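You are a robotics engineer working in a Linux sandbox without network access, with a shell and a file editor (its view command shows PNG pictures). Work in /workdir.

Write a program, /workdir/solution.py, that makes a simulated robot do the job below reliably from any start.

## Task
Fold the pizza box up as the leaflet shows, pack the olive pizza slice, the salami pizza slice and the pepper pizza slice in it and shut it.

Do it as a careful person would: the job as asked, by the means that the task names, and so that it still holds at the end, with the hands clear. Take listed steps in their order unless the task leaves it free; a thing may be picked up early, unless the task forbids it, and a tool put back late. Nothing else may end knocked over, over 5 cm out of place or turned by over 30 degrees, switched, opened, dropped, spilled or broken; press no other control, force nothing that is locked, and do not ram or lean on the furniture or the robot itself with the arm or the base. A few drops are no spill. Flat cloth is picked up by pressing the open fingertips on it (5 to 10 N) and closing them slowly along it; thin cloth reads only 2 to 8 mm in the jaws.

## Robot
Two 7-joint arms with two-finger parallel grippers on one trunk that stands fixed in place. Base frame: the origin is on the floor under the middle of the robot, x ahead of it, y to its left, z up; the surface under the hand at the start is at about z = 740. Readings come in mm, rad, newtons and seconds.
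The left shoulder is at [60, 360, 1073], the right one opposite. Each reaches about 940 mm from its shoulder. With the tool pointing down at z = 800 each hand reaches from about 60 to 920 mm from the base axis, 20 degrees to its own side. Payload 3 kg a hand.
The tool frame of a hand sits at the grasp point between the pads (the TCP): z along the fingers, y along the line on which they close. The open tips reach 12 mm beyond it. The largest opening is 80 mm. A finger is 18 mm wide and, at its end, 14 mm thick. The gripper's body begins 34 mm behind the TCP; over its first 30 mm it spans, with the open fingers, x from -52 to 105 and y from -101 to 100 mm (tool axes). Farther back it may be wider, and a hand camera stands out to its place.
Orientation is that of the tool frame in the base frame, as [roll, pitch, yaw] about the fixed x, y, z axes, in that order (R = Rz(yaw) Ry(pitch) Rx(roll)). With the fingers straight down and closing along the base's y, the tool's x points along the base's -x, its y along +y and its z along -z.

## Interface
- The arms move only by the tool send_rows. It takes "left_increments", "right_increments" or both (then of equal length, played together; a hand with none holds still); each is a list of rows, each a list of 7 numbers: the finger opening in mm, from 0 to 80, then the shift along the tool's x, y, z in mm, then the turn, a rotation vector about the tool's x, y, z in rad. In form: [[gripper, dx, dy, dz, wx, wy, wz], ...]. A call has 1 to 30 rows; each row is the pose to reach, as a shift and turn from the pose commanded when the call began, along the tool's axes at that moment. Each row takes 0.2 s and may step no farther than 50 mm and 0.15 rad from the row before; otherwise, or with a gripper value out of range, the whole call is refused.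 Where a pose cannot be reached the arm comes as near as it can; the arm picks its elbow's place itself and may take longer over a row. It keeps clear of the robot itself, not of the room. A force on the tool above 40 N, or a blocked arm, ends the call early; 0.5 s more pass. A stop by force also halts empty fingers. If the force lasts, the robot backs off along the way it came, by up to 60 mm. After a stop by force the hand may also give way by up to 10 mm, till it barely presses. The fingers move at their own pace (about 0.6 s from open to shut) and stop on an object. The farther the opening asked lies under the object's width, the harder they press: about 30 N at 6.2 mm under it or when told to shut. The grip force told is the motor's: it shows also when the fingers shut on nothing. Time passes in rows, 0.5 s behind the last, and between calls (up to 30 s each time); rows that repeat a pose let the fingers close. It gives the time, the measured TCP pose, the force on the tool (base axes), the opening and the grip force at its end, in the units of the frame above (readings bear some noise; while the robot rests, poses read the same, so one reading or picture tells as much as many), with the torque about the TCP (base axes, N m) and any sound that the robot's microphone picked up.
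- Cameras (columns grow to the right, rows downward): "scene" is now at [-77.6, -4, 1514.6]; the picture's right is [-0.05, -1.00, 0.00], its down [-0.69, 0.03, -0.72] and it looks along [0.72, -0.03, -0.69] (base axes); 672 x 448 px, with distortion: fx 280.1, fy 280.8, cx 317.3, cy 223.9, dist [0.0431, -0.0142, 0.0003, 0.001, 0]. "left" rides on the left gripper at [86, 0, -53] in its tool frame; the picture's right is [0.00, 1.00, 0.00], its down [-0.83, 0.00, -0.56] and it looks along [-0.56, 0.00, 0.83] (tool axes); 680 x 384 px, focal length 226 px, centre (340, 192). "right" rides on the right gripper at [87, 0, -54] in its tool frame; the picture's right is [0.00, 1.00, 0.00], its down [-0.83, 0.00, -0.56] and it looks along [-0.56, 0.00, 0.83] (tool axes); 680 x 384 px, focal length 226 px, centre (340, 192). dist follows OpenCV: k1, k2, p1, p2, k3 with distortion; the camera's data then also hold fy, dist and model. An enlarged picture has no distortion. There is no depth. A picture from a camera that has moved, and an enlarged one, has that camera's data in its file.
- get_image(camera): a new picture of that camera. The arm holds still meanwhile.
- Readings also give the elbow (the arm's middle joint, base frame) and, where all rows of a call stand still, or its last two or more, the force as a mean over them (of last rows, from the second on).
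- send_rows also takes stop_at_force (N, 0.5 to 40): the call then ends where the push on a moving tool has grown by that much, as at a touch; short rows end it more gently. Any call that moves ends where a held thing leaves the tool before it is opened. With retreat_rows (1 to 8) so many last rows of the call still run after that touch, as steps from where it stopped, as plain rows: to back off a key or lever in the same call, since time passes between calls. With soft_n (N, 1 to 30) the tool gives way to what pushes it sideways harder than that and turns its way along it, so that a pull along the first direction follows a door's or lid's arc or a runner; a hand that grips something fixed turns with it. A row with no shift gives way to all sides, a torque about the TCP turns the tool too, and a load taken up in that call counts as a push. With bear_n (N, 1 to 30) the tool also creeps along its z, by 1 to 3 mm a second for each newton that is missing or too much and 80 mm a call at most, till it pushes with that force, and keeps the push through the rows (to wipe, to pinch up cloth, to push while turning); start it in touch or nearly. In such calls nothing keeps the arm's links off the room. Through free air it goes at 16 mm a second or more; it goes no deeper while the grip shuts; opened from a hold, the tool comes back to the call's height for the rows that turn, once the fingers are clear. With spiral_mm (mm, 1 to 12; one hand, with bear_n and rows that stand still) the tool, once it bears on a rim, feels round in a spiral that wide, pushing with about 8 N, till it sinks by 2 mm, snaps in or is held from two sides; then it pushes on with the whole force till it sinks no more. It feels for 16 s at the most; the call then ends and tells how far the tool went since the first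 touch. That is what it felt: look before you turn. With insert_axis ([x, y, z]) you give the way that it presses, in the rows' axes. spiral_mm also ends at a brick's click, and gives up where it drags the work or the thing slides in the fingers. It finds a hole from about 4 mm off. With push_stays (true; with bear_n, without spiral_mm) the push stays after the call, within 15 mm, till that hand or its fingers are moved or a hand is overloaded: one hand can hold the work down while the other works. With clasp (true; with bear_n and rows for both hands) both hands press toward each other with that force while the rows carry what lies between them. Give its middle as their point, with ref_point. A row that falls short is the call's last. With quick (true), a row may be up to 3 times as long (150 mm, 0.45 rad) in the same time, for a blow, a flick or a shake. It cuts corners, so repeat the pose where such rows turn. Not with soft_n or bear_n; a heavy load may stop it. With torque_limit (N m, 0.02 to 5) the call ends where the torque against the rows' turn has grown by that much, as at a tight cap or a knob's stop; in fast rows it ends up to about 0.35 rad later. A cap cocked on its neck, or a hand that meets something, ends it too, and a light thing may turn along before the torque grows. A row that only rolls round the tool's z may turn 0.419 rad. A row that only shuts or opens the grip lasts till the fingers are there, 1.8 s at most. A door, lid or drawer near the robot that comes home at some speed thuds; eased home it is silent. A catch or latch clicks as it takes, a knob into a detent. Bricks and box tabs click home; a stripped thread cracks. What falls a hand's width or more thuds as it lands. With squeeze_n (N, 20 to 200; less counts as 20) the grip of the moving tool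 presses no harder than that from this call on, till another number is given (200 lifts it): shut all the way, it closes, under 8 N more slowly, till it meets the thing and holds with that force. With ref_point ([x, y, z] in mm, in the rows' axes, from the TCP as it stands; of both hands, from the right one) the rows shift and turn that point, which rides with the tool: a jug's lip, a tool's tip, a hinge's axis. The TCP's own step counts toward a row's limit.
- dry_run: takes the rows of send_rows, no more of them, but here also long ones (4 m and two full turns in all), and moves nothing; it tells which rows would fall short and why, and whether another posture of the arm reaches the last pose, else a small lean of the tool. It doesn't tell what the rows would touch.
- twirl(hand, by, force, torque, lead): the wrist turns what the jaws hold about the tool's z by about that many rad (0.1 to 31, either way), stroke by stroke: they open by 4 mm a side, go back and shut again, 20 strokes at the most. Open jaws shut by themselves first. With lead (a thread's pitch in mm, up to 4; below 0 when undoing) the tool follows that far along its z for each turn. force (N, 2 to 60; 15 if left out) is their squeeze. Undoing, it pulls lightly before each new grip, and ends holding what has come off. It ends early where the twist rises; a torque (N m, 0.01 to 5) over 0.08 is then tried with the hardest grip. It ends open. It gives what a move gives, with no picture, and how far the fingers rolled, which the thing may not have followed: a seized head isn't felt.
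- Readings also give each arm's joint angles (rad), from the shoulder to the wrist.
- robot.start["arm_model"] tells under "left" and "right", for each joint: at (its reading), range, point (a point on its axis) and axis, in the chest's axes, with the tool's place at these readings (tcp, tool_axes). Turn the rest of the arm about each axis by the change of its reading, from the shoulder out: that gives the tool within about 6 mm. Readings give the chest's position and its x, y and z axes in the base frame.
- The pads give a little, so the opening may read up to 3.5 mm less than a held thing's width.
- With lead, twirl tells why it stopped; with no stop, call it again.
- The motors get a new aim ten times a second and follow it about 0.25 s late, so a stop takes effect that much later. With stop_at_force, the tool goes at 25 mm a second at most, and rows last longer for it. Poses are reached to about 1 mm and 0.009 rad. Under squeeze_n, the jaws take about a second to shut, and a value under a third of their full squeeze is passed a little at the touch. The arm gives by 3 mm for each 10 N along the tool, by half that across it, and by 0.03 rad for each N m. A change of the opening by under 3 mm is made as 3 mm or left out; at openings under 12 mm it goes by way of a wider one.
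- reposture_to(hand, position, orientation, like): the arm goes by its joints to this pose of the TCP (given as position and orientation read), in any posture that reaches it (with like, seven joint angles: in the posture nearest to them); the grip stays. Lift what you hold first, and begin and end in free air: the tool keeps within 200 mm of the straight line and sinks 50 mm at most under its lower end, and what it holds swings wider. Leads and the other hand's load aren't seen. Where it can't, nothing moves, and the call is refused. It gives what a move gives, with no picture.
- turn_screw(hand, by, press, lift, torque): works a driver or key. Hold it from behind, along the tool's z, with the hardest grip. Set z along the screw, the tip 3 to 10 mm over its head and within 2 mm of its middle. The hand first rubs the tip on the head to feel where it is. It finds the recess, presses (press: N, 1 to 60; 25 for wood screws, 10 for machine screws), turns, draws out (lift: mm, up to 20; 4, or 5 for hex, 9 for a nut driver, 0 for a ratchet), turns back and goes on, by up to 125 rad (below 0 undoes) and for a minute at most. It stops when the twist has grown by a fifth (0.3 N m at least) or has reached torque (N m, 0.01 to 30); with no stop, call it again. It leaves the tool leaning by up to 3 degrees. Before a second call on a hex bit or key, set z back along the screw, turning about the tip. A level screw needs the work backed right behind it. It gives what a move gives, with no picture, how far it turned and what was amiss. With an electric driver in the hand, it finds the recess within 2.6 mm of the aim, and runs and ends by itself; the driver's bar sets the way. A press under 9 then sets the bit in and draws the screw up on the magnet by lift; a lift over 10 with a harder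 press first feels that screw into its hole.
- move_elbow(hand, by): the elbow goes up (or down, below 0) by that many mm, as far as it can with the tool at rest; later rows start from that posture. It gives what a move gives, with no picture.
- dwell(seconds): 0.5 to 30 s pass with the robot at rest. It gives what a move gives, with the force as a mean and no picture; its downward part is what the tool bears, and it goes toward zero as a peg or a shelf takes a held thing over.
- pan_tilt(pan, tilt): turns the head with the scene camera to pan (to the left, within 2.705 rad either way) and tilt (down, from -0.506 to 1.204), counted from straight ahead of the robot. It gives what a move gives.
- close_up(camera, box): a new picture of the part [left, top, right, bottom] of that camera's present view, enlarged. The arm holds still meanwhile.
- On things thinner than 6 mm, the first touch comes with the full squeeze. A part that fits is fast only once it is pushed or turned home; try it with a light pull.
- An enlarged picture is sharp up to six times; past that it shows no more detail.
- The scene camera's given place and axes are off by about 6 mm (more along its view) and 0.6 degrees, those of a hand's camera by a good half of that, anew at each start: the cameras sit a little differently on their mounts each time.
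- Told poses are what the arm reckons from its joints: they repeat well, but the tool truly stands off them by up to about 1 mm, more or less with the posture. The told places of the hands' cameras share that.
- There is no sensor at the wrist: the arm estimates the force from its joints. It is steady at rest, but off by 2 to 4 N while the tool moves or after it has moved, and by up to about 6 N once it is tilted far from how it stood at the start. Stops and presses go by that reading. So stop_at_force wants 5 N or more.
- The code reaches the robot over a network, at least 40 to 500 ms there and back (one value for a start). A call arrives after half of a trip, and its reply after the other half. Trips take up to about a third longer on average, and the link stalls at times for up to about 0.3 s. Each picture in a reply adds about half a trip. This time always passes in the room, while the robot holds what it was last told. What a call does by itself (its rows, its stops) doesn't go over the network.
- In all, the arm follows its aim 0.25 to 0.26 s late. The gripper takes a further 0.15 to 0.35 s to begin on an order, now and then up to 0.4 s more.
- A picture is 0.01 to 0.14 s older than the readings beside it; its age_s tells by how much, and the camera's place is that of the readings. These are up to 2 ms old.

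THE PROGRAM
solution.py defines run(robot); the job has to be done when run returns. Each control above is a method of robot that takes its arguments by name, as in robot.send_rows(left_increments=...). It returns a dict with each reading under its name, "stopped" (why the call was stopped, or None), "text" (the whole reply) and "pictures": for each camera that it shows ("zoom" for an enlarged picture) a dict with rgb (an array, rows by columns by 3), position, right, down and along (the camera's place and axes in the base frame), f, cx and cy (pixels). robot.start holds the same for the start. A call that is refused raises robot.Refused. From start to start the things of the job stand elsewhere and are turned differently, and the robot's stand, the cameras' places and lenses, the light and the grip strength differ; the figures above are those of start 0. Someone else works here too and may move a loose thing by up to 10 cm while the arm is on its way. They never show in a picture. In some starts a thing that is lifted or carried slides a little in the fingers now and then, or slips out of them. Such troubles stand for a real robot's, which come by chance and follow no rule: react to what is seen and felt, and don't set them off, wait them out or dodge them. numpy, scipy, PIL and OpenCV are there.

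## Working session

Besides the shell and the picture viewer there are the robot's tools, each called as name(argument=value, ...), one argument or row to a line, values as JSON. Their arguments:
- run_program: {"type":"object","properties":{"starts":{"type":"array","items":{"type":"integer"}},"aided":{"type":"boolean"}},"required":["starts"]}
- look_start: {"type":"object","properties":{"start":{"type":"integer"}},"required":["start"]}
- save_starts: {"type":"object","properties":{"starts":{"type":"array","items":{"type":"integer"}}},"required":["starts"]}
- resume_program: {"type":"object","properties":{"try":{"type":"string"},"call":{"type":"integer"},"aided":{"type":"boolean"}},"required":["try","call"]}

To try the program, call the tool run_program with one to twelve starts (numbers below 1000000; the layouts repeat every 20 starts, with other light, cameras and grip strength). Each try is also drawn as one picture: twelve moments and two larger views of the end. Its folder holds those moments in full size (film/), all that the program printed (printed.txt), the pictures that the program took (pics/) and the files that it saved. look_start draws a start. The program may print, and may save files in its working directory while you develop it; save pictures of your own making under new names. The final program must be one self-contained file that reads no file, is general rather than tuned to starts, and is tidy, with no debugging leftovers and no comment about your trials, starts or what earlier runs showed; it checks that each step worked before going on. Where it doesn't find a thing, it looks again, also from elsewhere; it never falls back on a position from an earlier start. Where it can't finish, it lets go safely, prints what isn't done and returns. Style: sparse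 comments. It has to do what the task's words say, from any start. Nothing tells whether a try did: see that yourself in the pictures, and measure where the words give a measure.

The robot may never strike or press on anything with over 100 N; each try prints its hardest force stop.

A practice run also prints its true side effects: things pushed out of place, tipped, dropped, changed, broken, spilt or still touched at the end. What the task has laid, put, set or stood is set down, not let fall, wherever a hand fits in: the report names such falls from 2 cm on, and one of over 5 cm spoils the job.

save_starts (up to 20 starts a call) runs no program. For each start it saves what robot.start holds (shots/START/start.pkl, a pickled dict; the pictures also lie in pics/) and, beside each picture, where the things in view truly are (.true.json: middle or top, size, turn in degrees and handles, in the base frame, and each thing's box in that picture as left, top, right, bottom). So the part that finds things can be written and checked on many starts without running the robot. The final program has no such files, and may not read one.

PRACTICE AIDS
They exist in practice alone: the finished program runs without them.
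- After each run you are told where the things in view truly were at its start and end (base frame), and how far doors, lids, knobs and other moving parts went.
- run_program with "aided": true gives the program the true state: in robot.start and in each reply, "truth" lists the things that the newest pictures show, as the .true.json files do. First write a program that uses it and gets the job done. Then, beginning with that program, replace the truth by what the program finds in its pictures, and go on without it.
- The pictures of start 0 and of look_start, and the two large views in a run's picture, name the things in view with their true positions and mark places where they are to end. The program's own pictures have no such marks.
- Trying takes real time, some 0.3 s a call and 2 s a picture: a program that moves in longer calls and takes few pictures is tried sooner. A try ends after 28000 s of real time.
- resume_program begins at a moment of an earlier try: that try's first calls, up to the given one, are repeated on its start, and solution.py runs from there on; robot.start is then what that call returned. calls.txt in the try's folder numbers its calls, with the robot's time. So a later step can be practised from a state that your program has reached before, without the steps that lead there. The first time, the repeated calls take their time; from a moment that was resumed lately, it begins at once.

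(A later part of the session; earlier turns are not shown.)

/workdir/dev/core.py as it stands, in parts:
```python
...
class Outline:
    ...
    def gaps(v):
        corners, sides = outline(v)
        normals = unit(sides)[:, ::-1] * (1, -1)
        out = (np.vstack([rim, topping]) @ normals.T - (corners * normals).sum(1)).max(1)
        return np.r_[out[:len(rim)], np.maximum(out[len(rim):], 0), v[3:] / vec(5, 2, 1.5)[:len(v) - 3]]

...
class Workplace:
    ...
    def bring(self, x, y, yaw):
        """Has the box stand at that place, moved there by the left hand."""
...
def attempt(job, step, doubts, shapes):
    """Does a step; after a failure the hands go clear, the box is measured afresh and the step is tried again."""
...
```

```bash
cd /workdir && cat dev/hooks.py; ls runs/095_start51017/pics | grep png | tr '\n' ' '; TRIES=2 python3 dev/build.py ":fold_front_ears+" 2
```

```text
# ---- dev hooks
import pickle, time, traceback
from PIL import Image
np.set_printoptions(precision=1, suppress=True, linewidth=220)
TN = {'front': 'front wall', 'top': 'wall top', 'inner': 'inner wall', 'back': 'back wall', 'lid': 'lid', 'flap': 'lid flap'}
for s_, n_ in ((-1, 'right'), (1, 'left')):
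    TN['side', s_] = n_ + ' side'; TN['wing', s_] = n_ + ' lid wing'; TN['ear', s_, 1] = n_ + ' front ear'; TN['ear', s_, -1] = n_ + ' back ear'
def ab(k): return k if isinstance(k, str) else k[0][0] + ('n' if k[1] < 0 else 'f') + ('' if len(k) < 3 else 'F' if k[2] > 0 else 'B')
class Spy:
    def __init__(s, robot): s.r = robot; s.start = robot.start; s.Refused = robot.Refused; s.T = {}; s.n = 0; s.log = open('log.txt', 'w'); s.k = 0
    def __getattr__(s, name):
        def f(**kw):
            r = getattr(s.r, name)(**kw); s.n += 1
            for t in r.get('truth') or []: s.T[t['name'].replace('pizza box ', '')] = t
            if name == 'send_rows':
                s.say('  mv', [(h[0], len(kw[h + '_increments']), vec(*r[h + '_position']), vec(*r[h + '_ft_force']), r[h + '_finger_gap'], r[h + '_finger_force']) for h in HANDS if h + '_increments' in kw], r['time_s'])
            if r.get('stopped'): s.say('   stop:', r['stopped'][:90], loud='left the tool' not in r['stopped'])
            for line in r.get('text', '').split('\n'):
                if 'out of reach' in line or line.startswith('heard'): s.say('   !', line.replace('out of reach, approached as far as the arm can', 'OOR')[:170], loud='click, click' not in line)
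            return r
        return f
    def say(s, *a, loud=False):
        t = ' '.join(map(str, a)).replace('array', ''); s.log.write(f'[{s.n}] {t}\n'); s.log.flush()
        if loud: print(t)
_view, _look = Workplace.view, Workplace.look
def view(self, camera, around=None):
    v = _view(self, camera, around); self.robot.__dict__.setdefault('views', []).append((camera, v)); return v
def look(self, doubts=None, cameras=(), shapes=({},)):
    kw = dict(shapes=shapes)
    R = self.robot; R.T = {}; R.views = []; before = dict(self.state); t0 = time.process_time(); err = None
    try: out = _look(self, doubts, cameras, **kw)
    except Failed as e: err = e
    R.k += 1; s = self.state; T = R.T
    pickle.dump(dict(views=[(c, {**v.picture, 'rgb': cv2.imencode('.png', v.rgb)[1]}, v.mount.copy(), v.blockers) for c, v in R.views], before=before, after=dict(s), doubts=doubts, truth=T, holder=self.holder, fixed=set(self.fixed), kw=kw), open(f'look{R.k:03d}.pkl', 'wb'))
    t = T.get('pizza box'); d = f"d=({s['x'] - t['centre'][0]:.1f},{s['y'] - t['centre'][1]:.1f},{(s['yaw'] - t['yaw']) % 360 - 180:.1f}) tilt={t.get('tilt')}" if t else ''
    ang = ' '.join(f"{ab(k)}={s[k]:.0f}" + (f"/{T[TN[k]]['now']:.0f}" if TN[k] in T else '') for k in NAMES[1:] if abs(s[k]) > 3 or abs(T.get(TN[k], {}).get('now', 0)) > 3)
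    bad = err or any(TN[k] in T and abs(T[TN[k]]['now'] - s[k]) > (4 if k in ('back', 'lid') else 13) for k in NAMES[1:]) or t and np.hypot(s['x'] - t['centre'][0], s['y'] - t['centre'][1]) > 4.5 or (not err and out > 20)
    R.say(f"L{R.k} {sys._getframe(1).f_code.co_name} ({s['x']:.0f},{s['y']:.0f},{s['yaw']:.0f}) {d} ok={self.share:.2f} n={len(R.views)} {ang} {time.process_time() - t0:.1f}s", 'LOST' if err else '', loud=LOUD > 1)
    if LOUD == 1 and bad: print(f"L{R.k} {sys._getframe(1).f_code.co_name} {d} ok={self.share:.2f}", 'LOST' if err else f'moved={out:.0f}', *[f"{ab(k)}={s[k]:.0f}/{T[TN[k]]['now']:.0f}" for k in NAMES[1:] if TN[k] in T and abs(T[TN[k]]['now'] - s[k]) > 4])
    if err: raise err
    return out
import sys
def probe(self, tag, cams=None):
    R = self.robot
    if tag.startswith('width'): return R.say(tag)
    if not PROBE: return
    R.T = {}; st = sys._getframe(1).f_code.co_name; R.p = R.__dict__.get('p', 0) + 1
    if not any(p in (st, tag) for p in PROBE): return
    for c in cams or (['left'] if 'front' in st else ['right', 'scene']):
        v = self.close_up() if c == 'scene' else self.view(c); Image.fromarray(v.rgb).save(f'p{R.p}{c[0]}.png')
    T = R.T; Q, t = stand(self.state)['base']; b = T.get('pizza box')
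    R.say(f'  P{R.p} {tag}', f"box{(vec(*b['centre']) - t) @ Q}" if b else '', ' '.join(f"{ab(k)}={T[TN[k]]['now']:.1f}" for k in NAMES[1:] if abs(T.get(TN[k], {}).get('now', 0)) > 3 and st != 'lay' and (st not in ('shut', 'lower_lid', 'tuck_flap') or k in ('back', 'lid') or k[0] == 'wing' or k[0] == 'ear' and k[2] < 0)),
          *[f"{k[0]}{(vec(*T[k + ' pizza slice']['centre']) - t) @ Q}" for k in KINDS if st == 'lay' and k + ' pizza slice' in T], *[f"|{h[0]}{(self.arms.pose(h)[0] + 12 * self.arms.pose(h)[1][:, 2] - t) @ Q} F{self.arms.force(h) @ Q} g{self.arms.gap(h)}/{self.arms.reading[h + '_finger_force']}" for h in HANDS if h != self.holder and (st not in ('shut', 'lower_lid', 'tuck_flap') or h == 'right')], f"tilt={b.get('tilt')}" if b else '', loud=True)
_fs = find_slices
def find_slices(view, around, reach):
    f = _fs(view, around, reach); R = SPY[0]; R.f = R.__dict__.get('f', 0) + 1; T = {k: R.T.get(k + ' pizza slice') for k in KINDS}
    pickle.dump(dict(pic={**view.picture, 'rgb': cv2.imencode('.png', view.rgb)[1]}, mount=view.mount, around=around, reach=reach, truth=T), open(f'sl{R.f:03d}.pkl', 'wb'))
    R.say(f'S{R.f}', sys._getframe(1).f_code.co_name, *[f"{k[0]}{m[:3] - T[k]['centre']}{(m[3] - T[k]['yaw'] + 90) % 180 - 90:.0f} {m[4:]}/{T[k].get('tilt')}" if T[k] else f'{k[0]}@{m}' for k, m in f.items()], loud=LOUD > 1)
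    return f
SPY = []
_clear = Job.clear
def clear(self):
    R = self.robot; R.c = R.__dict__.get('c', 0) + 1; R.T = {}
    if self.wide:
        Image.fromarray(self.close_up(60).rgb).save(f'fail{R.c}.png'); T = R.T; b = T.get('pizza box')
        R.say(f'FAIL{R.c} n={R.n}', b and (b['centre'], b['yaw'], b.get('tilt')), [(k[0], self.local(vec(*t['centre'])).round(), t['yaw'], t.get('tilt')) for k, t in T.items() if 'slice' in k] if self.state['wing', 1] > 40 else ' '.join(f"{ab(k)}={T[TN[k]]['now']:.0f}" for k in NAMES[1:] if abs(T.get(TN[k], {}).get('now', 0)) > 3), loud=True)
    return _clear(self)
Job.clear = clear
Workplace.probe = probe
Arms.force = lambda self, hand: vec(*self.reading[hand + '_ft_force'])
Workplace.view, Workplace.look = view, look
_carry_go = Arms.go
DROPS = []
def go(self, left=None, right=None, **kw):
    fr = sys._getframe(1); names = []
    while fr: names.append(fr.f_code.co_name); fr = fr.f_back
    job = JOB[0]
    if DROPS and 'lay' in names and left and job.taken_from:
        poses = self.fill({'left': left}, 3, 2); n = SPY[0].__dict__.get('lays', 0)
        if DROPS[0] is not None:
            for i, q in enumerate(poses):
                if DROPS[0](*job.local(q['left'][0])):
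                    DROPS.pop(0); DROPS.insert(0, None); P = [w['left'] for w in poses]
                    _carry_go(self, left=P[i % 6:i + 1:6] + jaws(58, 2), **kw); self.robot.dwell(seconds=.52); g = q['left'][2]
                    _carry_go(self, left=jaws(g, 1)); SPY[0].say('DROP at', job.local(q['left'][0]), loud=True); break
    return _carry_go(self, left, right, **kw)
_lay = Job.lay
def lay(self, place):
    try: return _lay(self, place)
    finally:
        if DROPS: DROPS.pop(0)
        SPY[0].say('lay', place, loud=LOUD > 1)
Arms.go, Job.lay, JOB = go, lay, []
RNG = np.random.default_rng(3)
def jolt():
    a = RNG.uniform(0, 360); return RNG.uniform(60, 100) * vec(cos(a), sin(a))
def fake(self):
    if FAKE and not self.holder:
        d = jolt(); self.state['x'] += d[0]; self.state['y'] += d[1]; self.state['yaw'] += RNG.uniform(-12, 12); SPY[0].say('FAKE', sys._getframe(2).f_code.co_name, d, loud=True)
_ap, _de, _tk, _pk = Workplace.approach, Job.drag_to_edge, Job.take, Job.pack
def approach(self, *a, **k): fake(self); return _ap(self, *a, **k)
def drag_to_edge(self):
    if not SPY[0].__dict__.get('dragged'): SPY[0].dragged = 1; fake(self)
    return _de(self)
def take(self, kind, found):
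    if FAKE: d = jolt(); d[0] = -abs(d[0]); found[kind][:2] += d; found[kind][3] += RNG.uniform(-25, 25); SPY[0].say('FAKE take', d, loud=True)
    return _tk(self, kind, found)
def pack(self):
    global FAKE
    if FAKE and not SPY[0].__dict__.get('shoved'):
        SPY[0].shoved = 1; FAKE = 0; old = {k: self.state[k] for k in POSE}; sh = SHOULDER['left']; SHOULDER['left'] = (-500, 360, 1073)
        self.hold('left'); SHOULDER['left'] = sh; self.place((old['x'] + 88, old['y'] - 45, old['yaw'] + 10)); self.let_go(); self.state.update(old); SPY[0].say('SHOVED', loud=True)
        self.look(); self.for_packing(); FAKE = 1
    return _pk(self)
Workplace.approach, Job.drag_to_edge, Job.take = approach, drag_to_edge, take
STEPS = [(w, pack if f is _pk else f, *r) for w, f, *r in STEPS]
def run(robot):
    robot = Spy(robot); job = Job(robot); SPY.append(robot); JOB.append(job)
    if RESUME:
        d = pickle.load(open(RESUME, 'rb')); aim = d.pop('aim'); wide = d.pop('wide'); job.__dict__.update(d); job.wide = View(wide, job.mounts['scene'])
        job.arms.aim = aim
        if 'fixed' not in d and job.state['front'] > 80: job.fix({**FRONTS[-1], NEAR: 89.3, FAR: 89.8, ('ear', 1, 1): 90, ('ear', -1, 1): 90})
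    for name in STAGES:
        try:
            if DIRECT: getattr(job, name)()
            else: attempt(job, *[p[1:] for p in STEPS if p[1].__name__ == name][0])
        except Exception as e:
            print('ABORT', name, repr(e), [(f.name, f.lineno) for f in traceback.extract_tb(e.__traceback__)][1:], job.arms.reading['left_joint angles'], job.arms.reading['right_joint angles'])
            if job.wide: Image.fromarray(job.close_up().rgb).save('abort.png')
            return
        job.arms.reading = robot.dwell(seconds=.51)
        pickle.dump({**{k: v for k, v in job.__dict__.items() if k not in ('robot', 'arms', 'wide')}, 'aim': job.arms.aim, 'wide': job.wide.picture}, open(f'ck_{name}.pkl', 'wb'))
        robot.say(f'== {name} t={job.arms.reading["time_s"]:.0f} n={robot.n}' + (f' edge={job.edge} tray={job.tray_side:.0f}' if name == 'survey' else ''), loud=LOUD > 1 or name == STAGES[-1])
000_left.png 000_right.png 000_scene.png 004_scene.png 005_zoom.png 008_left.png 009_right.png 011_left.png 012_right.png 016_zoom.png 017_zoom.png 018_zoom.png 022_zoom.png 029_zoom.png 033_zoom.png 039_zoom.png 043_zoom.png 051_zoom.png 059_zoom.png 068_zoom.png 069_right.png 073_zoom.png 074_zoom.png 075_left.png 076_right.png 080_zoom.png 081_left.png 082_right.png 083_zoom.png 085_left.png 086_right.png 087_zoom.png 089_left.png 090_right.png 091_zoom.png 093_left.png 094_right.png 095_zoom.png 097_left.png 098_right.png 099_zoom.png 101_left.png 102_right.png 103_zoom.png 105_left.png 106_right.png 107_zoom.png 109_left.png 110_right.png 111_zoom.png 112_left.png 114_right.png 115_zoom.png 116_left.png 117_right.png 
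```

run_program(
  starts=[51017],
  aided=true,
)

```text
start 51017: the program ran to its end; ended at 177 s after 74 calls; force stops 0; side effects: pizza box right side is still touched; picture: runs/096_start51017/film.png
truly, at the start (base frame, mm): pizza box middle [706.0, 4.0, 741.0], turned -175.0 degrees; olive pizza slice middle [743.0, 392.0, 753.0], turned -142.0 degrees; pizza box inside top [706.0, 2.0, 743.0], turned -175.0 degrees; salami pizza slice middle [798.0, 329.0, 753.0], turned -139.0 degrees; pepper pizza slice middle [853.0, 265.0, 753.0], turned -136.0 degrees; pizza box right back ear middle [591.0, -139.0, 741.0], turned to 0.0 degrees (shut 90.0, open 0.0); pizza box right side middle [580.0, -7.0, 741.0], turned to 0.0 degrees (shut 90.0, open 0.0); pizza box right lid wing middle [612.0, -268.0, 741.0], turned to 0.0 degrees (shut 90.0, open 0.0); pizza box back wall middle [718.0, -128.0, 741.0], turned to -0.0 degrees (shut 90.0, open 0.0); pizza box lid middle [729.0, -255.0, 741.0], turned to 0.0 degrees (shut 90.0, open 0.0); pizza box right front ear middle [568.0, 125.0, 741.0], turned to -0.0 degrees (shut 90.0, open 0.0); pizza box inner wall middle [690.0, 192.0, 741.0], turned to 0.0 degrees (shut 90.0, open 0.0); pizza box wall top middle [692.0, 164.0, 741.0], turned to -0.0 degrees (shut 90.0, open 0.0); pizza box left back ear middle [844.0, -116.0, 741.0], turned to 0.0 degrees (shut 90.0, open 0.0); pizza tray middle [798.0, 329.0, 745.0], turned -139.0 degrees; pizza box lid flap middle [740.0, -377.0, 741.0], turned to 0.0 degrees (shut 90.0, open 0.0)
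truly, at the end (base frame, mm): pizza box middle [664.0, -170.0, 742.0], turned 180.0 degrees; olive pizza slice middle [743.0, 392.0, 753.0], turned -142.0 degrees; pizza box inside top [663.0, -172.0, 743.0], turned 180.0 degrees; salami pizza slice middle [798.0, 329.0, 753.0], turned -139.0 degrees; pepper pizza slice middle [853.0, 265.0, 753.0], turned -136.0 degrees; pizza box right back ear middle [560.0, -301.0, 767.0], turned to 0.0 degrees (shut 90.0, open 0.0); pizza box right side middle [561.0, -169.0, 768.0], turned to 87.5 degrees (shut 90.0, open 0.0); pizza box right front ear middle [590.0, -60.0, 769.0], turned to 78.3 degrees (shut 90.0, open 0.0); pizza box back wall middle [662.0, -302.0, 742.0], turned to 0.1 degrees (shut 90.0, open 0.0); pizza box front wall middle [665.0, -38.0, 742.0], turned to 0.1 degrees (shut 90.0, open 0.0); pizza box wall top middle [665.0, -9.0, 742.0], turned to 0.0 degrees (shut 90.0, open 0.0); pizza box inner wall middle [665.0, 20.0, 742.0], turned to 0.0 degrees (shut 90.0, open 0.0); pizza box left front ear middle [740.0, -61.0, 770.0], turned to 78.1 degrees (shut 90.0, open 0.0); pizza box right lid wing middle [544.0, -432.0, 742.0], turned to 0.0 degrees (shut 90.0, open 0.0); pizza box lid middle [661.0, -429.0, 742.0], turned to -0.0 degrees (shut 90.0, open 0.0); pizza box left side middle [767.0, -171.0, 767.0], turned to 84.6 degrees (shut 90.0, open 0.0)
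truly, parts that move: pizza box right back ear turns from 90 (shut) to 0 (open) degrees: 0 at the start, 0 to 0 on the way, 0 at the end; pizza box right side turns from 90 (shut) to 0 (open) degrees: 0 at the start, 0 to 87.8 on the way, 87.5 at the end; pizza box right lid wing turns from 90 (shut) to 0 (open) degrees: 0 at the start, 0 to 0 on the way, 0 at the end; pizza box back wall turns from 90 (shut) to 0 (open) degrees: -0 at the start, -3.8 to 0.3 on the way, 0.1 at the end; pizza box lid turns from 90 (shut) to 0 (open) degrees: 0 at the start, -2.1 to 0 on the way, -0 at the end; pizza box right front ear turns from 90 (shut) to 0 (open) degrees: -0 at the start, -0.5 to 146 on the way, 78.3 at the end; pizza box inner wall turns from 90 (shut) to 0 (open) degrees: 0 at the start, 0 to 0 on the way, 0 at the end; pizza box wall top turns from 90 (shut) to 0 (open) degrees: -0 at the start, -0 to -0 on the way, 0 at the end
S1 slices p[ 1.9 -1.7 -2.4]-1 [0. 0.]/0 s[ 2.3 -2.1 -2.4]-1 [0. 0.]/0 o[ 2.9 -1.3 -2.4]-0 [0. 0.]/0
S2 slices
== survey t=25 n=18 edge=550.0 tray=175
L1 drag_to_edge (706,2,5) d=(0.0,-2.3,-0.1) tilt=0 ok=1.00 n=1  2.4s 
L2 drag_to_edge (672,-23,3) d=(-0.3,-1.9,0.3) tilt=0 ok=1.00 n=1  2.7s 
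L3 fold_near_side (672,-23,3) d=(-0.4,-1.7,0.3) tilt=0 ok=1.00 n=1  2.0s 
L4 fold_near_side (673,-23,3) d=(1.4,-2.1,0.2) tilt=0 ok=1.00 n=1 sn=69/70 0.4s 
== fold_near_side t=65 n=33
L5 bring (631,-171,-90) d=(-1.1,-0.1,0.2) tilt=0 ok=0.87 n=1 back=-3/-3 sn=69/70 0.4s 
L6 fold_far_side (631,-170,-90) d=(-0.4,0.1,-0.1) tilt=0 ok=0.85 n=1 back=-2/-4 lid=-4 sn=70/70 sf=58/60 wf=3/0 0.6s 
L7 fold_far_side (631,-170,-90) d=(-0.2,-0.2,-0.1) tilt=0 ok=0.89 n=1 back=-2/-4 lid=-5 sn=70/70 sf=84/85 wf=4 efF=-14/-14 efB=-15/-14 0.7s 
== fold_far_side t=109 n=49
L8 fold_ear (631,-170,-90) d=(-0.5,1.1,-0.1) tilt=0 ok=0.89 n=2 back=-2/-4 lid=-5 sn=70/70 sf=84/85 wf=4 efF=78/78 efB=-15/-14 0.8s 
L9 bring (661,-171,-0) d=(1.2,-1.5,-0.5) tilt=0 ok=1.00 n=1 sn=70/70 sf=85/85 efF=78/78 efB=-15/-14 0.4s 
L10 approach (663,-171,-1) d=(1.1,-0.6,-0.6) tilt=0 ok=0.96 n=1 sn=59/60 sf=86/85 efF=78/78 efB=-15/-14 3.6s 
L11 fold_ear (665,-171,-1) d=(1.5,-1.2,-0.7) tilt=0 ok=0.92 n=2 sn=88/88 enF=78/78 sf=86/85 efF=78/78 efB=-14 0.7s 
== fold_front_ears t=176 n=74
```

```bash
cd /workdir && md5sum solution.py bak/final094.py && cat > solution.py <<'EOF'
def run(robot):
    s = robot.start
    print(s.get('text'))
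    print({k: v for k, v in s.items() if k not in ('pictures', 'text', 'arm_model', 'truth')})
    for i in range(3):
        r = robot.dwell(seconds=1)
        print(r['time_s'], r['left_finger_gap'], r['left_finger_force'], r['left_ft_force'], r['left_wrist_torque'])
    for c in ('left', 'scene'):
        r = robot.get_image(camera=c)
        print([(t['name'], t['centre'], t.get('yaw'), t.get('tilt'), t.get('now')) for t in r.get('truth', []) if t['name'] in ('pizza box', 'pizza box right side')])
EOF
grep -n "mv" runs/096_start51017/log.txt | sed -n 18,40p | cut -c1-200
```

```text
1083bb0a5e965cc2085447a0942efbcb  solution.py
a7b518644dcedaf3c3dc46b595128f8f  bak/final094.py
27:[41]   mv [('r', 2, ([ 495.9, -319.3,  890.1]), ([-0.2, -0.2, -0.9]), 39.8, 0.0)] 89.7
29:[43]   mv [('r', 11, ([ 680.4, -368.1,  774.5]), ([-1.9, -0.1,  0.5]), 80.0, 0.1)] 93.8
30:[44]   mv [('r', 17, ([ 682.1, -289. ,  775.4]), ([ -8.8, -12.9,  27.1]), 77.4, 0.0)] 98.0
31:[46]   mv [('r', 13, ([ 680.3, -347.5,  789. ]), ([-1.6,  1.7, -0.7]), 80.0, 0.1)] 105.2
32:[47]   mv [('r', 3, ([ 679.7, -347.9,  888.8]), ([-0.2,  0.6, -0.3]), 80.0, 0.1)] 106.6
35:[50]   mv [('r', 4, ([ 774.8, -290.2,  819.9]), ([-2.3,  0.4,  2.2]), 39.8, 0.0)] 110.8
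36:[51]   mv [('r', 7, ([ 774.5, -286.5,  784.4]), ([-1.6,  0.8,  1.4]), 2.4, 23.2)] 113.6
37:[52]   mv [('r', 22, ([ 698.7, -252.1,  787.9]), ([-0.1, -0.5,  1.2]), 2.4, 23.2)] 118.8
38:[54]   mv [('r', 16, ([ 742.6, -244.3,  874.6]), ([-0.4,  0.6,  1.5]), 30.4, 0.0)] 125.1
40:[58]   mv [('l', 25, ([544.9, -96.1, 779.3]), ([ 0.3, -0.3,  2.4]), 2.8, 22.7)] 135.3
42:[60]   mv [('l', 10, ([508.9, -95.1, 882.8]), ([ 1. , -0.5, -0.6]), 35.8, 0.0)] 139.6
43:[62]   mv [('r', 12, ([ 503.5, -240. ,  859.6]), ([ 0. ,  0.1, -0.1]), 40.4, 0.1)] 145.3
45:[64]   mv [('r', 2, ([ 520.2, -238.9,  809.8]), ([-2.6,  1.2,  0.3]), 40.4, 0.0)] 150.8
46:[65]   mv [('r', 8, ([ 540.5, -239.1,  774.6]), ([-2.5,  0.3,  2.5]), 2.8, 22.6)] 154.0
47:[66]   mv [('r', 4, ([ 559.7, -239.1,  780.2]), ([-3.1, -0.8,  3. ]), 2.8, 23.2)] 155.8
48:[67]   mv [('l', 13, ([559.9, -24.2, 821.6]), ([-0.6,  0.3, -0.3]), 39.8, 0.2)] 159.4
49:[68]   mv [('l', 7, ([561.5, -24.6, 785.4]), ([-0.4,  0.3,  0.7]), 2.8, 22.8)] 162.2
50:[69]   mv [('l', 20, ([ 584.7, -100.8,  786.2]), ([-0.4, -0.6,  0.7]), 2.8, 23.5)] 167.3
51:[71]   mv [('l', 16, ([599. , -58.1, 872.6]), ([-0.9,  0.3, -0.5]), 29.8, 0.1)] 173.5
```

resume_program(
  try="095_start51017",
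  call=55,
  aided=true,
)

```text
start 51017: the program ran to its end; ended at 139 s after 5 calls; force stops 0; side effects: pizza box right side is still touched; picture: runs/097_start51017/film.png
truly, at the start (base frame, mm): pizza box middle [706.0, 4.0, 741.0], turned -175.0 degrees; olive pizza slice middle [743.0, 392.0, 753.0], turned -142.0 degrees; pizza box inside top [706.0, 2.0, 743.0], turned -175.0 degrees; salami pizza slice middle [798.0, 329.0, 753.0], turned -139.0 degrees; pepper pizza slice middle [853.0, 265.0, 753.0], turned -136.0 degrees; pizza box right back ear middle [591.0, -139.0, 741.0], turned to 0.0 degrees (shut 90.0, open 0.0); pizza box right side middle [580.0, -7.0, 741.0], turned to 0.0 degrees (shut 90.0, open 0.0); pizza box right lid wing middle [612.0, -268.0, 741.0], turned to 0.0 degrees (shut 90.0, open 0.0); pizza box back wall middle [718.0, -128.0, 741.0], turned to -0.0 degrees (shut 90.0, open 0.0); pizza box lid middle [729.0, -255.0, 741.0], turned to 0.0 degrees (shut 90.0, open 0.0); pizza box right front ear middle [568.0, 125.0, 741.0], turned to -0.0 degrees (shut 90.0, open 0.0); pizza box inner wall middle [690.0, 192.0, 741.0], turned to 0.0 degrees (shut 90.0, open 0.0); pizza box wall top middle [692.0, 164.0, 741.0], turned to -0.0 degrees (shut 90.0, open 0.0); pizza box left back ear middle [844.0, -116.0, 741.0], turned to 0.0 degrees (shut 90.0, open 0.0); pizza tray middle [798.0, 329.0, 745.0], turned -139.0 degrees; pizza box lid flap middle [740.0, -377.0, 741.0], turned to 0.0 degrees (shut 90.0, open 0.0)
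truly, at the end (base frame, mm): pizza box middle [578.0, -227.0, 742.0], turned 138.0 degrees; pizza box inside top [577.0, -228.0, 744.0], turned 138.0 degrees; salami pizza slice middle [798.0, 329.0, 753.0], turned -139.0 degrees; pepper pizza slice middle [853.0, 265.0, 753.0], turned -136.0 degrees; pizza box right front ear middle [585.0, -56.0, 766.0], turned to 0.0 degrees (shut 90.0, open 0.0); pizza box right side middle [497.0, -155.0, 766.0], turned to 74.7 degrees (shut 90.0, open 0.0); pizza box front wall middle [666.0, -128.0, 743.0], turned to 0.4 degrees (shut 90.0, open 0.0); pizza box wall top middle [685.0, -106.0, 744.0], turned to 0.0 degrees (shut 90.0, open 0.0); pizza box inner wall middle [704.0, -85.0, 744.0], turned to 0.0 degrees (shut 90.0, open 0.0); pizza box left front ear middle [707.0, -195.0, 772.0], turned to 77.9 degrees (shut 90.0, open 0.0); pizza box right back ear middle [410.0, -253.0, 765.0], turned to 0.0 degrees (shut 90.0, open 0.0); pizza box left side middle [656.0, -296.0, 769.0], turned to 84.5 degrees (shut 90.0, open 0.0); pizza box back wall middle [491.0, -326.0, 741.0], turned to -1.5 degrees (shut 90.0, open 0.0); pizza box left back ear middle [574.0, -398.0, 768.0], turned to -14.2 degrees (shut 90.0, open 0.0); pizza box lid middle [407.0, -420.0, 732.0], turned to -2.5 degrees (shut 90.0, open 0.0); pizza box left lid wing middle [492.0, -501.0, 734.0], turned to 0.4 degrees (shut 90.0, open 0.0)
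truly, parts that move: pizza box right back ear turns from 90 (shut) to 0 (open) degrees: 0 at the start, 0 to 0 on the way, 0 at the end; pizza box right side turns from 90 (shut) to 0 (open) degrees: 0 at the start, 0 to 74.8 on the way, 74.7 at the end; pizza box right lid wing turns from 90 (shut) to 0 (open) degrees: 0 at the start, 0 to 0 on the way, 0 at the end; pizza box back wall turns from 90 (shut) to 0 (open) degrees: -0 at the start, -3.7 to -0 on the way, -1.5 at the end; pizza box lid turns from 90 (shut) to 0 (open) degrees: 0 at the start, -2.5 to 0 on the way, -2.5 at the end; pizza box right front ear turns from 90 (shut) to 0 (open) degrees: -0 at the start, -0 to -0 on the way, 0 at the end; pizza box inner wall turns from 90 (shut) to 0 (open) degrees: 0 at the start, 0 to 0 on the way, 0 at the end; pizza box wall top turns from 90 (shut) to 0 (open) degrees: -0 at the start, -0 to -0 on the way, 0 at the end
time_s: 132.3
left_position: [543.1, -96.7, 780.6]
left_orientation: [2.798, -0.005, 1.523]
left_ft_force: [-4.6, 3.9, 4.1]
left_wrist_torque: [0.0, 0.14, -1.68]
left_finger_gap: 15.6
left_finger_force: 23.2
left_joint angles: [0.606, 0.74, 0.15, 1.847, -0.855, 0.419, -0.148]
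left_elbow: [278.2, 193.9, 1251.0]
right_position: [479.4, -420.0, 1060.7]
right_orientation: [3.141, -0.002, 3.141]
right_ft_force: [-0.2, -0.8, -0.3]
right_wrist_torque: [0.09, 0.08, 0.0]
right_finger_gap: 30.4
right_finger_force: 0.1
right_joint angles: [-0.098, -0.361, -0.042, 2.482, -0.017, 1.023, -0.127]
right_elbow: [25.1, -360.0, 1397.9]
left joints allow a turn about the tool's z of: [3.665, -3.316]
chest position: [-0.2, 0.1, 1072.9]
chest axes: [[1.0, 0.0, 0.0002], [0.0, 1.0, -0.0001], [-0.0002, 0.0001, 1.0]]
head pan, tilt: [0.002, 0.782]
{'stopped': None, 'time_s': 132.3, 'left_position': [543.1, -96.7, 780.6], 'left_orientation': [2.798, -0.005, 1.523], 'left_ft_force': [-4.6, 3.9, 4.1], 'left_wrist_torque': [0.0, 0.14, -1.68], 'left_finger_gap': 15.6, 'left_finger_force': 23.2, 'left_joint angles': [0.606, 0.74, 0.15, 1.847, -0.855, 0.419, -0.148], 'left_elbow': [278.2, 193.9, 1251.0], 'right_position': [479.4, -420.0, 1060.7], 'right_orientation': [3.141, -0.002, 3.141], 'right_ft_force': [-0.2, -0.8, -0.3], 'right_wrist_torque': [0.09, 0.08, 0.0], 'right_finger_gap': 30.4, 'right_finger_force': 0.1, 'right_joint angles': [-0.098, -0.361, -0.042, 2.482, -0.017, 1.023, -0.127], 'right_elbow': [25.1, -360.0, 1397.9], "left joints allow a turn about the tool's z of": [3.665, -3.316], 'chest position': [-0.2, 0.1, 1072.9], 'chest axes': [[1.0, 0.0, 0.0002], [0.0, 1.0, -0.0001], [-0.0002, 0.0001, 1.0]], 'head pan, tilt': [0.002, 0.782]}
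134.1 15.6 22.9 [-4.7, 3.5, 3.8] [-0.03, 0.14, -1.65]
135.9 15.8 23.8 [-4.6, 3.3, 3.8] [-0.02, 0.16, -1.62]
137.7 15.8 22.9 [-4.6, 3.1, 3.7] [0.01, 0.14, -1.57]
[('pizza box', [578.0, -227.0, 742.0], 138.0, 1, None), ('pizza box right side', [497.0, -155.0, 766.0], None, None, 74.7)]
[('pizza box', [578.0, -227.0, 742.0], 138.0, 1, None), ('pizza box right side', [497.0, -155.0, 766.0], None, None, 74.7)]
```

```bash
cd /workdir && cp bak/final094.py solution.py && sed -n 1,110p src/a_geom.py
```

```text
"""Folds the pizza box, packs the three slices and shuts it.

Box frame: origin on the table under the middle of the base, Y to the front wall, z up.
s = -1 or 1 names a side by the sign of its X, e = 1 the front end and e = -1 the back.
Lengths are in mm, angles in degrees.
"""
import re
from contextlib import suppress
from functools import partial
from itertools import product

import cv2
import numpy as np
from scipy.optimize import least_squares
from scipy.spatial.transform import Rotation

TABLE = 740.0
HALF = 1.5  # half the card's thickness
HANDS = ('left', 'right')
SHOULDER = {'left': (60, 360, 1073), 'right': (60, -360, 1073)}
EX, EY, EZ = np.eye(3)


class Failed(Exception):
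    pass


def vec(*v):
    return np.array(v, float)


def unit(v):
    v = np.asarray(v, float)
    return v / np.maximum(np.linalg.norm(v, axis=-1, keepdims=True), 1e-9)


def sin(a):
    return np.sin(np.radians(a))


def cos(a):
    return np.cos(np.radians(a))


def rot(axis, angle):
    return cv2.Rodrigues(unit(axis) * np.radians(angle))[0]


def frame(z, x):
    """Tool axes with the fingers along z and the camera towards x."""
    z = unit(z)
    x = unit(x - z * np.dot(x, z))
    return np.column_stack([x, np.cross(z, x), z])


def arc(a, b, step=8):
    return list(np.linspace(a, b, max(int(np.ceil(abs(b - a) / step)), 1) + 1)[1:])


def grid(xs, ys, z):
    return np.stack(np.broadcast_arrays(vec(*xs)[:, None], vec(*ys), z), -1)


def ramp(x, a, b):
    return float(np.clip((x - a) / (b - a), 0, 1))


DOWN = frame(-EZ, -EX)


# ---------------------------------------------------------------- the card

def blank():
    """Panels of the flat blank: name -> (parent, outline), its last and first corner on the crease."""
    def wide(*half):
        return [*half, *[(-x, y) for x, y in half[::-1]]]

    panels = {
        'base': (None, wide((101.5, -106.5), (101.5, 106.5))),
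        'front': ('base', wide((101.5, 106.5), (101.5, 157.5))),
        'top': ('front', wide((98.5, 157.5), (98.5, 164.5))),
        'inner': ('top', wide((98.5, 164.5), (96, 214))),
        'back': ('base', wide((101, -106.5), (101, -157.5))),
        'lid': ('back', wide((96.7, -157.5), (96.7, -360))),
        'flap': ('lid', wide((91, -360), (79.5, -400))),
    }
    for s in (-1, 1):
        def sided(*points):
            return [(s * x, y) for x, y in points]

        panels['side', s] = 'base', sided((101.5, -103.5), (151.5, -103.5), (151.5, 103.5), (101.5, 103.5))
        panels['wing', s] = 'lid', sided((96.7, -162.5), (107, -165.5), (118.3, -175), (129.4, -190.7), (138.9, -211),
                                         (138.9, -335.5), (96.7, -351.5))
        for e, end in ((1, 163.5), (-1, 160.3)):
            panels['ear', s, e] = ('side', s), sided((104, e * 103.5), (104, e * end), (139, e * end),
                                                     (149.5, e * (end - 20)), (149.5, e * 103.5))
    return {k: (parent, np.array([(x, y, HALF) for x, y in line])) for k, (parent, line) in panels.items()}


PANELS = blank()
NAMES = list(PANELS)
TRAY = [name for name in NAMES if name not in ('back', 'lid', 'flap', ('wing', -1), ('wing', 1))]
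POSE = ('x', 'y', 'yaw')


def crease(name):
    """A point on a panel's crease, and the flat direction in which the panel leaves it."""
    line = PANELS[name][1]
    d = np.cross(unit(line[-1] - line[0]), EZ)
    return (line[0] + line[-1]) / 2, d * np.sign(d @ (line.mean(0) - line[0]))
```

```bash
cd /workdir && sed -n 420,536p src/d_job.py; python3 - <<'EOF'
import glob,re
n=0
for f in sorted(glob.glob('runs/*/log.txt')):
    L=open(f).read().split('\n'); on=False; edge=None
    for l in L:
        m=re.search(r'edge=([\d.]+)',l)
        if m: edge=float(m.group(1))
        if '== fold_far_side' in l: on=True
        if '== fold_front_ears' in l: on=False
        m=re.search(r'L\d+ bring \((-?\d+),(-?\d+),(-?\d+)\)',l)
        if on and m:
            x,y,a=map(int,m.groups()); n+=1
            if abs(a)>2 and a>-80 or 'LOST' in l: print(f,edge,l[:130])
print(n)
EOF
```

```text
            rock(-7, -7, -7, -7, -7, 0, 0, 0, 0)
            self.probe('rock')
            closed = self.arms.gap('left') < 10.2
            rock(12, 12, 12)
            self.probe('shear')
            if closed:
                break
        self.arms.go(left=jaws(36) + [self.at(vec(0, 100, 85), DOWN, 36)], step=15)
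        self.probe('open')
        self.look({'front': 4, 'inner': 4, FAR: 3}, ['left'], FRONTS[1:4])
        if self.state['front'] < 80:
            raise Failed('the inner wall springs back')
        self.arms.go(left=jaws(0) + [self.at(vec(0, 101, 55), DOWN, 0, (0, 0, 12))], step=5)
        self.arms.go(left=jaws(0, 18), bear_n=30, may_stop=True)
        self.probe('press')
        self.arms.go(left=[self.arms.lifted('left', 25), self.at(vec(-40, 170, 150), DOWN, 40)], step=25)
        if self.arms.clicks < 2:
            raise Failed('the tabs do not click home')
        self.fix({**FRONTS[-1], NEAR: 89.3, FAR: 89.8})

    def fold_back_ears(self):
        """An ear that does not rest square would block the back wall, so it is also squeezed against its side."""
        self.lengthwise()
        self.hold('left', 90)
        for s in (-1, 1):
            self.fold_ear('right', s, -1, s)
        for s in (1, -1):
            def tuck(y, gap, clear=1.5, z=20):
                return self.at(vec(s * (103 + clear - gap / 2), y, z), frame(-EZ, -EY), gap, (0, 0, 12))

            ear = 'ear', s, -1
            for _ in range(4):
                if self.state[ear] > 84:
                    break
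                self.arms.go(right=[tuck(-135, 42, 4, 110), tuck(-135, 42, 4, 65)])
                self.arms.go(right=[tuck(-135, 42, 4), tuck(-120, 42, 3), tuck(-90, 41), tuck(-84, 37), tuck(-78, 33),
                                    tuck(-74, 29, 1), tuck(-70, 25, .5), tuck(-68, 21, 0), *[tuck(-68, 17, 0)] * 3], step=8)
                self.probe('tuck')
                self.arms.go(right=[tuck(-74, 29), tuck(-84, 37), tuck(-90, 42, 3), tuck(-125, 42, 4),
                                    tuck(-125, 42, 4, 130)], step=12)
                self.state[ear] = 87
                self.look({ear: 6}, ['right'])
            else:
                raise Failed('a back ear does not rest square')
        self.arms.park('right')

    def raise_lid(self):
        """Lifts back wall and lid by the flap and bends all three creases, so that they give when the lid is shut."""
        over = self.astride('flap', 0 * EX, -EX)

        def lift(*stations):
            self.arms.go(right=[over(flap, 0, 30, angles={'back': back, 'lid': lid})
                                for back, lid, flap in between(*stations)], step=25)

        self.hold('left', 90)
        self.bring(self.edge + 140, -110, -32)
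        self.arms.go(right=[over(50, 70, 200), over(15, 70, 100)])
        self.pinch('right', over(15, 70, 30))
        lift((self.state['back'], self.state['lid'], 15), (40, 5, 15), (70, 12, 10), (92, 23, 0))
        self.probe('up', ['scene', 'left'])
        lift((92, 23, 0), (70, 27, 8), (48, 42, 15))
        self.probe('up', ['scene', 'left'])
        lift((48, 42, 15), (30, 15, 15))
        self.state.update(back=30, lid=15)
        self.fix({('ear', -1, -1): 89.5, ('ear', 1, -1): 90})
        self.place((self.state['x'], self.state['y'], -12), hands=HANDS)
        self.fold('right', over, 'flap', 15, 120, 30)
        self.arms.go(right=jaws(50) + [over(62, 50, 80), over(30, 48, 110, -10)])
        self.look({'back': 5, 'lid': 4, 'flap': 8}, ['right'])

    def fold_flap(self):
        """Lays the flap flat on the lid between the jaws, so that it rests just past square."""
        over = self.astride('flap', 0 * EX, -EX)

        def crimp(*steps):
            return [over(0, gap, r, upper - gap / 2) for r, gap, upper in steps]

        for hold in (2.5, 2.5, 6, 6):
            if self.state['flap'] > 97.5:
                self.arms.park('right')
                return
            self.arms.go(right=crimp((75, 48, 22), (45, 48, 22)), step=15)
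            self.arms.go(right=crimp((30, 48, 22), (6, 48, 22), (-1, 46, 22), (-6, 37, 21), (-8, 25, 19), (-9, 17, 15),
                                     (-10, 12, 10), *[(-10, 0, 2)] * 3), step=6)
            self.robot.dwell(seconds=hold)
            self.arms.go(right=crimp((-10, 20, 18), (-6, 30, 27), (2, 36, 28), (14, 40, 26), (90, 48, 30)), step=10)
            self.state['flap'] = 99
            self.look({'back': 4, 'lid': 3, 'flap': 14}, ['right'])
        raise Failed('the flap does not stay folded')

    def fold_wings(self):
        """Each hand pinches a wing; one holds the box while the other folds."""
        self.for_packing()
        overs = {hand: self.astride(('wing', s), -18 * EY, -EY) for hand, s in zip(HANDS, (-1, 1))}
        self.approach(lambda: self.arms.go(**{h: [over(50, 70, 150), over(20, 70, 100)] for h, over in overs.items()}))
        self.arms.go(**{hand: [over(20, 70, 32)] * 2 + jaws(0) for hand, over in overs.items()}, step=12)
        if not all(1.2 < self.arms.gap(hand) < 7 for hand in HANDS):
            raise Failed('a wing is not between the fingers')
        for hand, s in (('right', 1), ('left', -1)):
            self.fold(hand, overs[hand], ('wing', s), 20, 108, 32)
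        self.arms.go(**{hand: jaws(42) + [over(56, 42, 110)] for hand, over in overs.items()})
        self.arms.park('right', 'left')
        self.look({('wing', 1): 8, ('wing', -1): 8, 'lid': 3})
        if min(self.state['wing', s] for s in (-1, 1)) < 40:
            raise Failed('a wing does not stay up')

    def slices(self):
        """Where the slices lie, as the head sees them; the left hand looks for any that it misses."""
        def level(y):
            return vec(self.edge + 230, y, TABLE + 11, 0, 0, 0)

        found = {}
        for y in (300, -100):
            corners = level(y)[:3] + vec(*product((-250, 250), (-280, 280), (-11,)))
            found |= find_slices(self.view('scene', corners), level(y), 280)
        for y in (-100, 150, 400):
            if len(found) < len(KINDS):
runs/049_start16/log.txt 550.0 [59] L10 bring (660,-190,0) d=(-4.0,5.0,1.0) tilt=0 ok=0.48 n=2 lid=-4 sn=69/66 sf=78/78 wf=3 efF=80/70 1.1s LOST
39
```

```bash
cd /workdir && grep -n "def search_pose" -A32 src/b_see.py; python3 - <<'EOF'
import glob,re,collections
d=collections.Counter()
for f in sorted(glob.glob('runs/0[5-9]*/log.txt')):
    L=open(f).read().split('\n'); gaps=[]
    for l in L:
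        m=re.search(r"mv \[\('l', \d+, \(\[.*?\]\), \(\[.*?\]\), ([\d.-]+), ",l)
        if m: gaps.append(float(m.group(1)))
        if re.search(r'L\d+ bring',l) and len(gaps)>1: d[round(gaps[-1]-gaps[-2],1), round(gaps[-1])]+=1
print(sorted(d.items()))
EOF
```

```text
139:def search_pose(view, state, reach, turn, step, panels=NAMES):
140-    """The best place of the card, taken as rigid and judged by those panels, on a grid round its present one."""
141-    edges = Outline(view, state)
142-    every = np.flatnonzero(np.isin(edges.owner, [NAMES.index(name) for name in panels]))
143-    if len(every) < 20:
144-        return state
145-    every = every[::max(len(every) // 180, 1)]
146-    middle = edges.point.mean(0)
147-    points, normal, either = edges.point[every] - middle, edges.normal[every], edges.either[every]
148-    grid = np.arange(-reach, reach + step / 2, step)
149-    shifts = np.stack(np.broadcast_arrays(grid[:, None], grid[None], 0), -1).reshape(-1, 3)
150-    spread = int(np.ceil(.6 * step * np.median(edges.scale)))
151-    best = -1, 0, shifts[0]
152-    for a in np.linspace(-turn, turn, 2 * int(turn / (.3 * step)) + 3):
153-        Q = rot(EZ, a)
154-        uv = view.project(points @ Q.T + middle + shifts[:, None])
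155-        score = view.response(uv, normal @ Q[:2, :2], either, spread).mean(1)
156-        score -= .02 * ((shifts ** 2).sum(1) / reach ** 2 + (a / turn) ** 2)
157-        if score.max() > best[0]:
158-            best = score.max(), a, shifts[score.argmax()]
159-    _, a, shift = best
160-    x, y, _ = rot(EZ, a) @ (vec(state['x'], state['y'], TABLE) - middle) + middle + shift
161-    return {**state, 'x': x, 'y': y, 'yaw': state['yaw'] + a}
162-
163-
164-def merit(views, state):
165-    edges = [Outline(view, state) for view in views]
166-    return sum((e.view.response(e.uv, e.normal, e.either, 2) - .4).sum() for e in edges)
167-
168-
169-def search_angle(views, state, name, reach):
170-    """The crease angle, within reach of the expected one, that the pictures bear out best."""
171-    step = 1 if name in ('back', 'lid') else 3
[((-0.4, 3), 1), ((0.0, 3), 122), ((0.2, 3), 1), ((0.4, 3), 1)]
```

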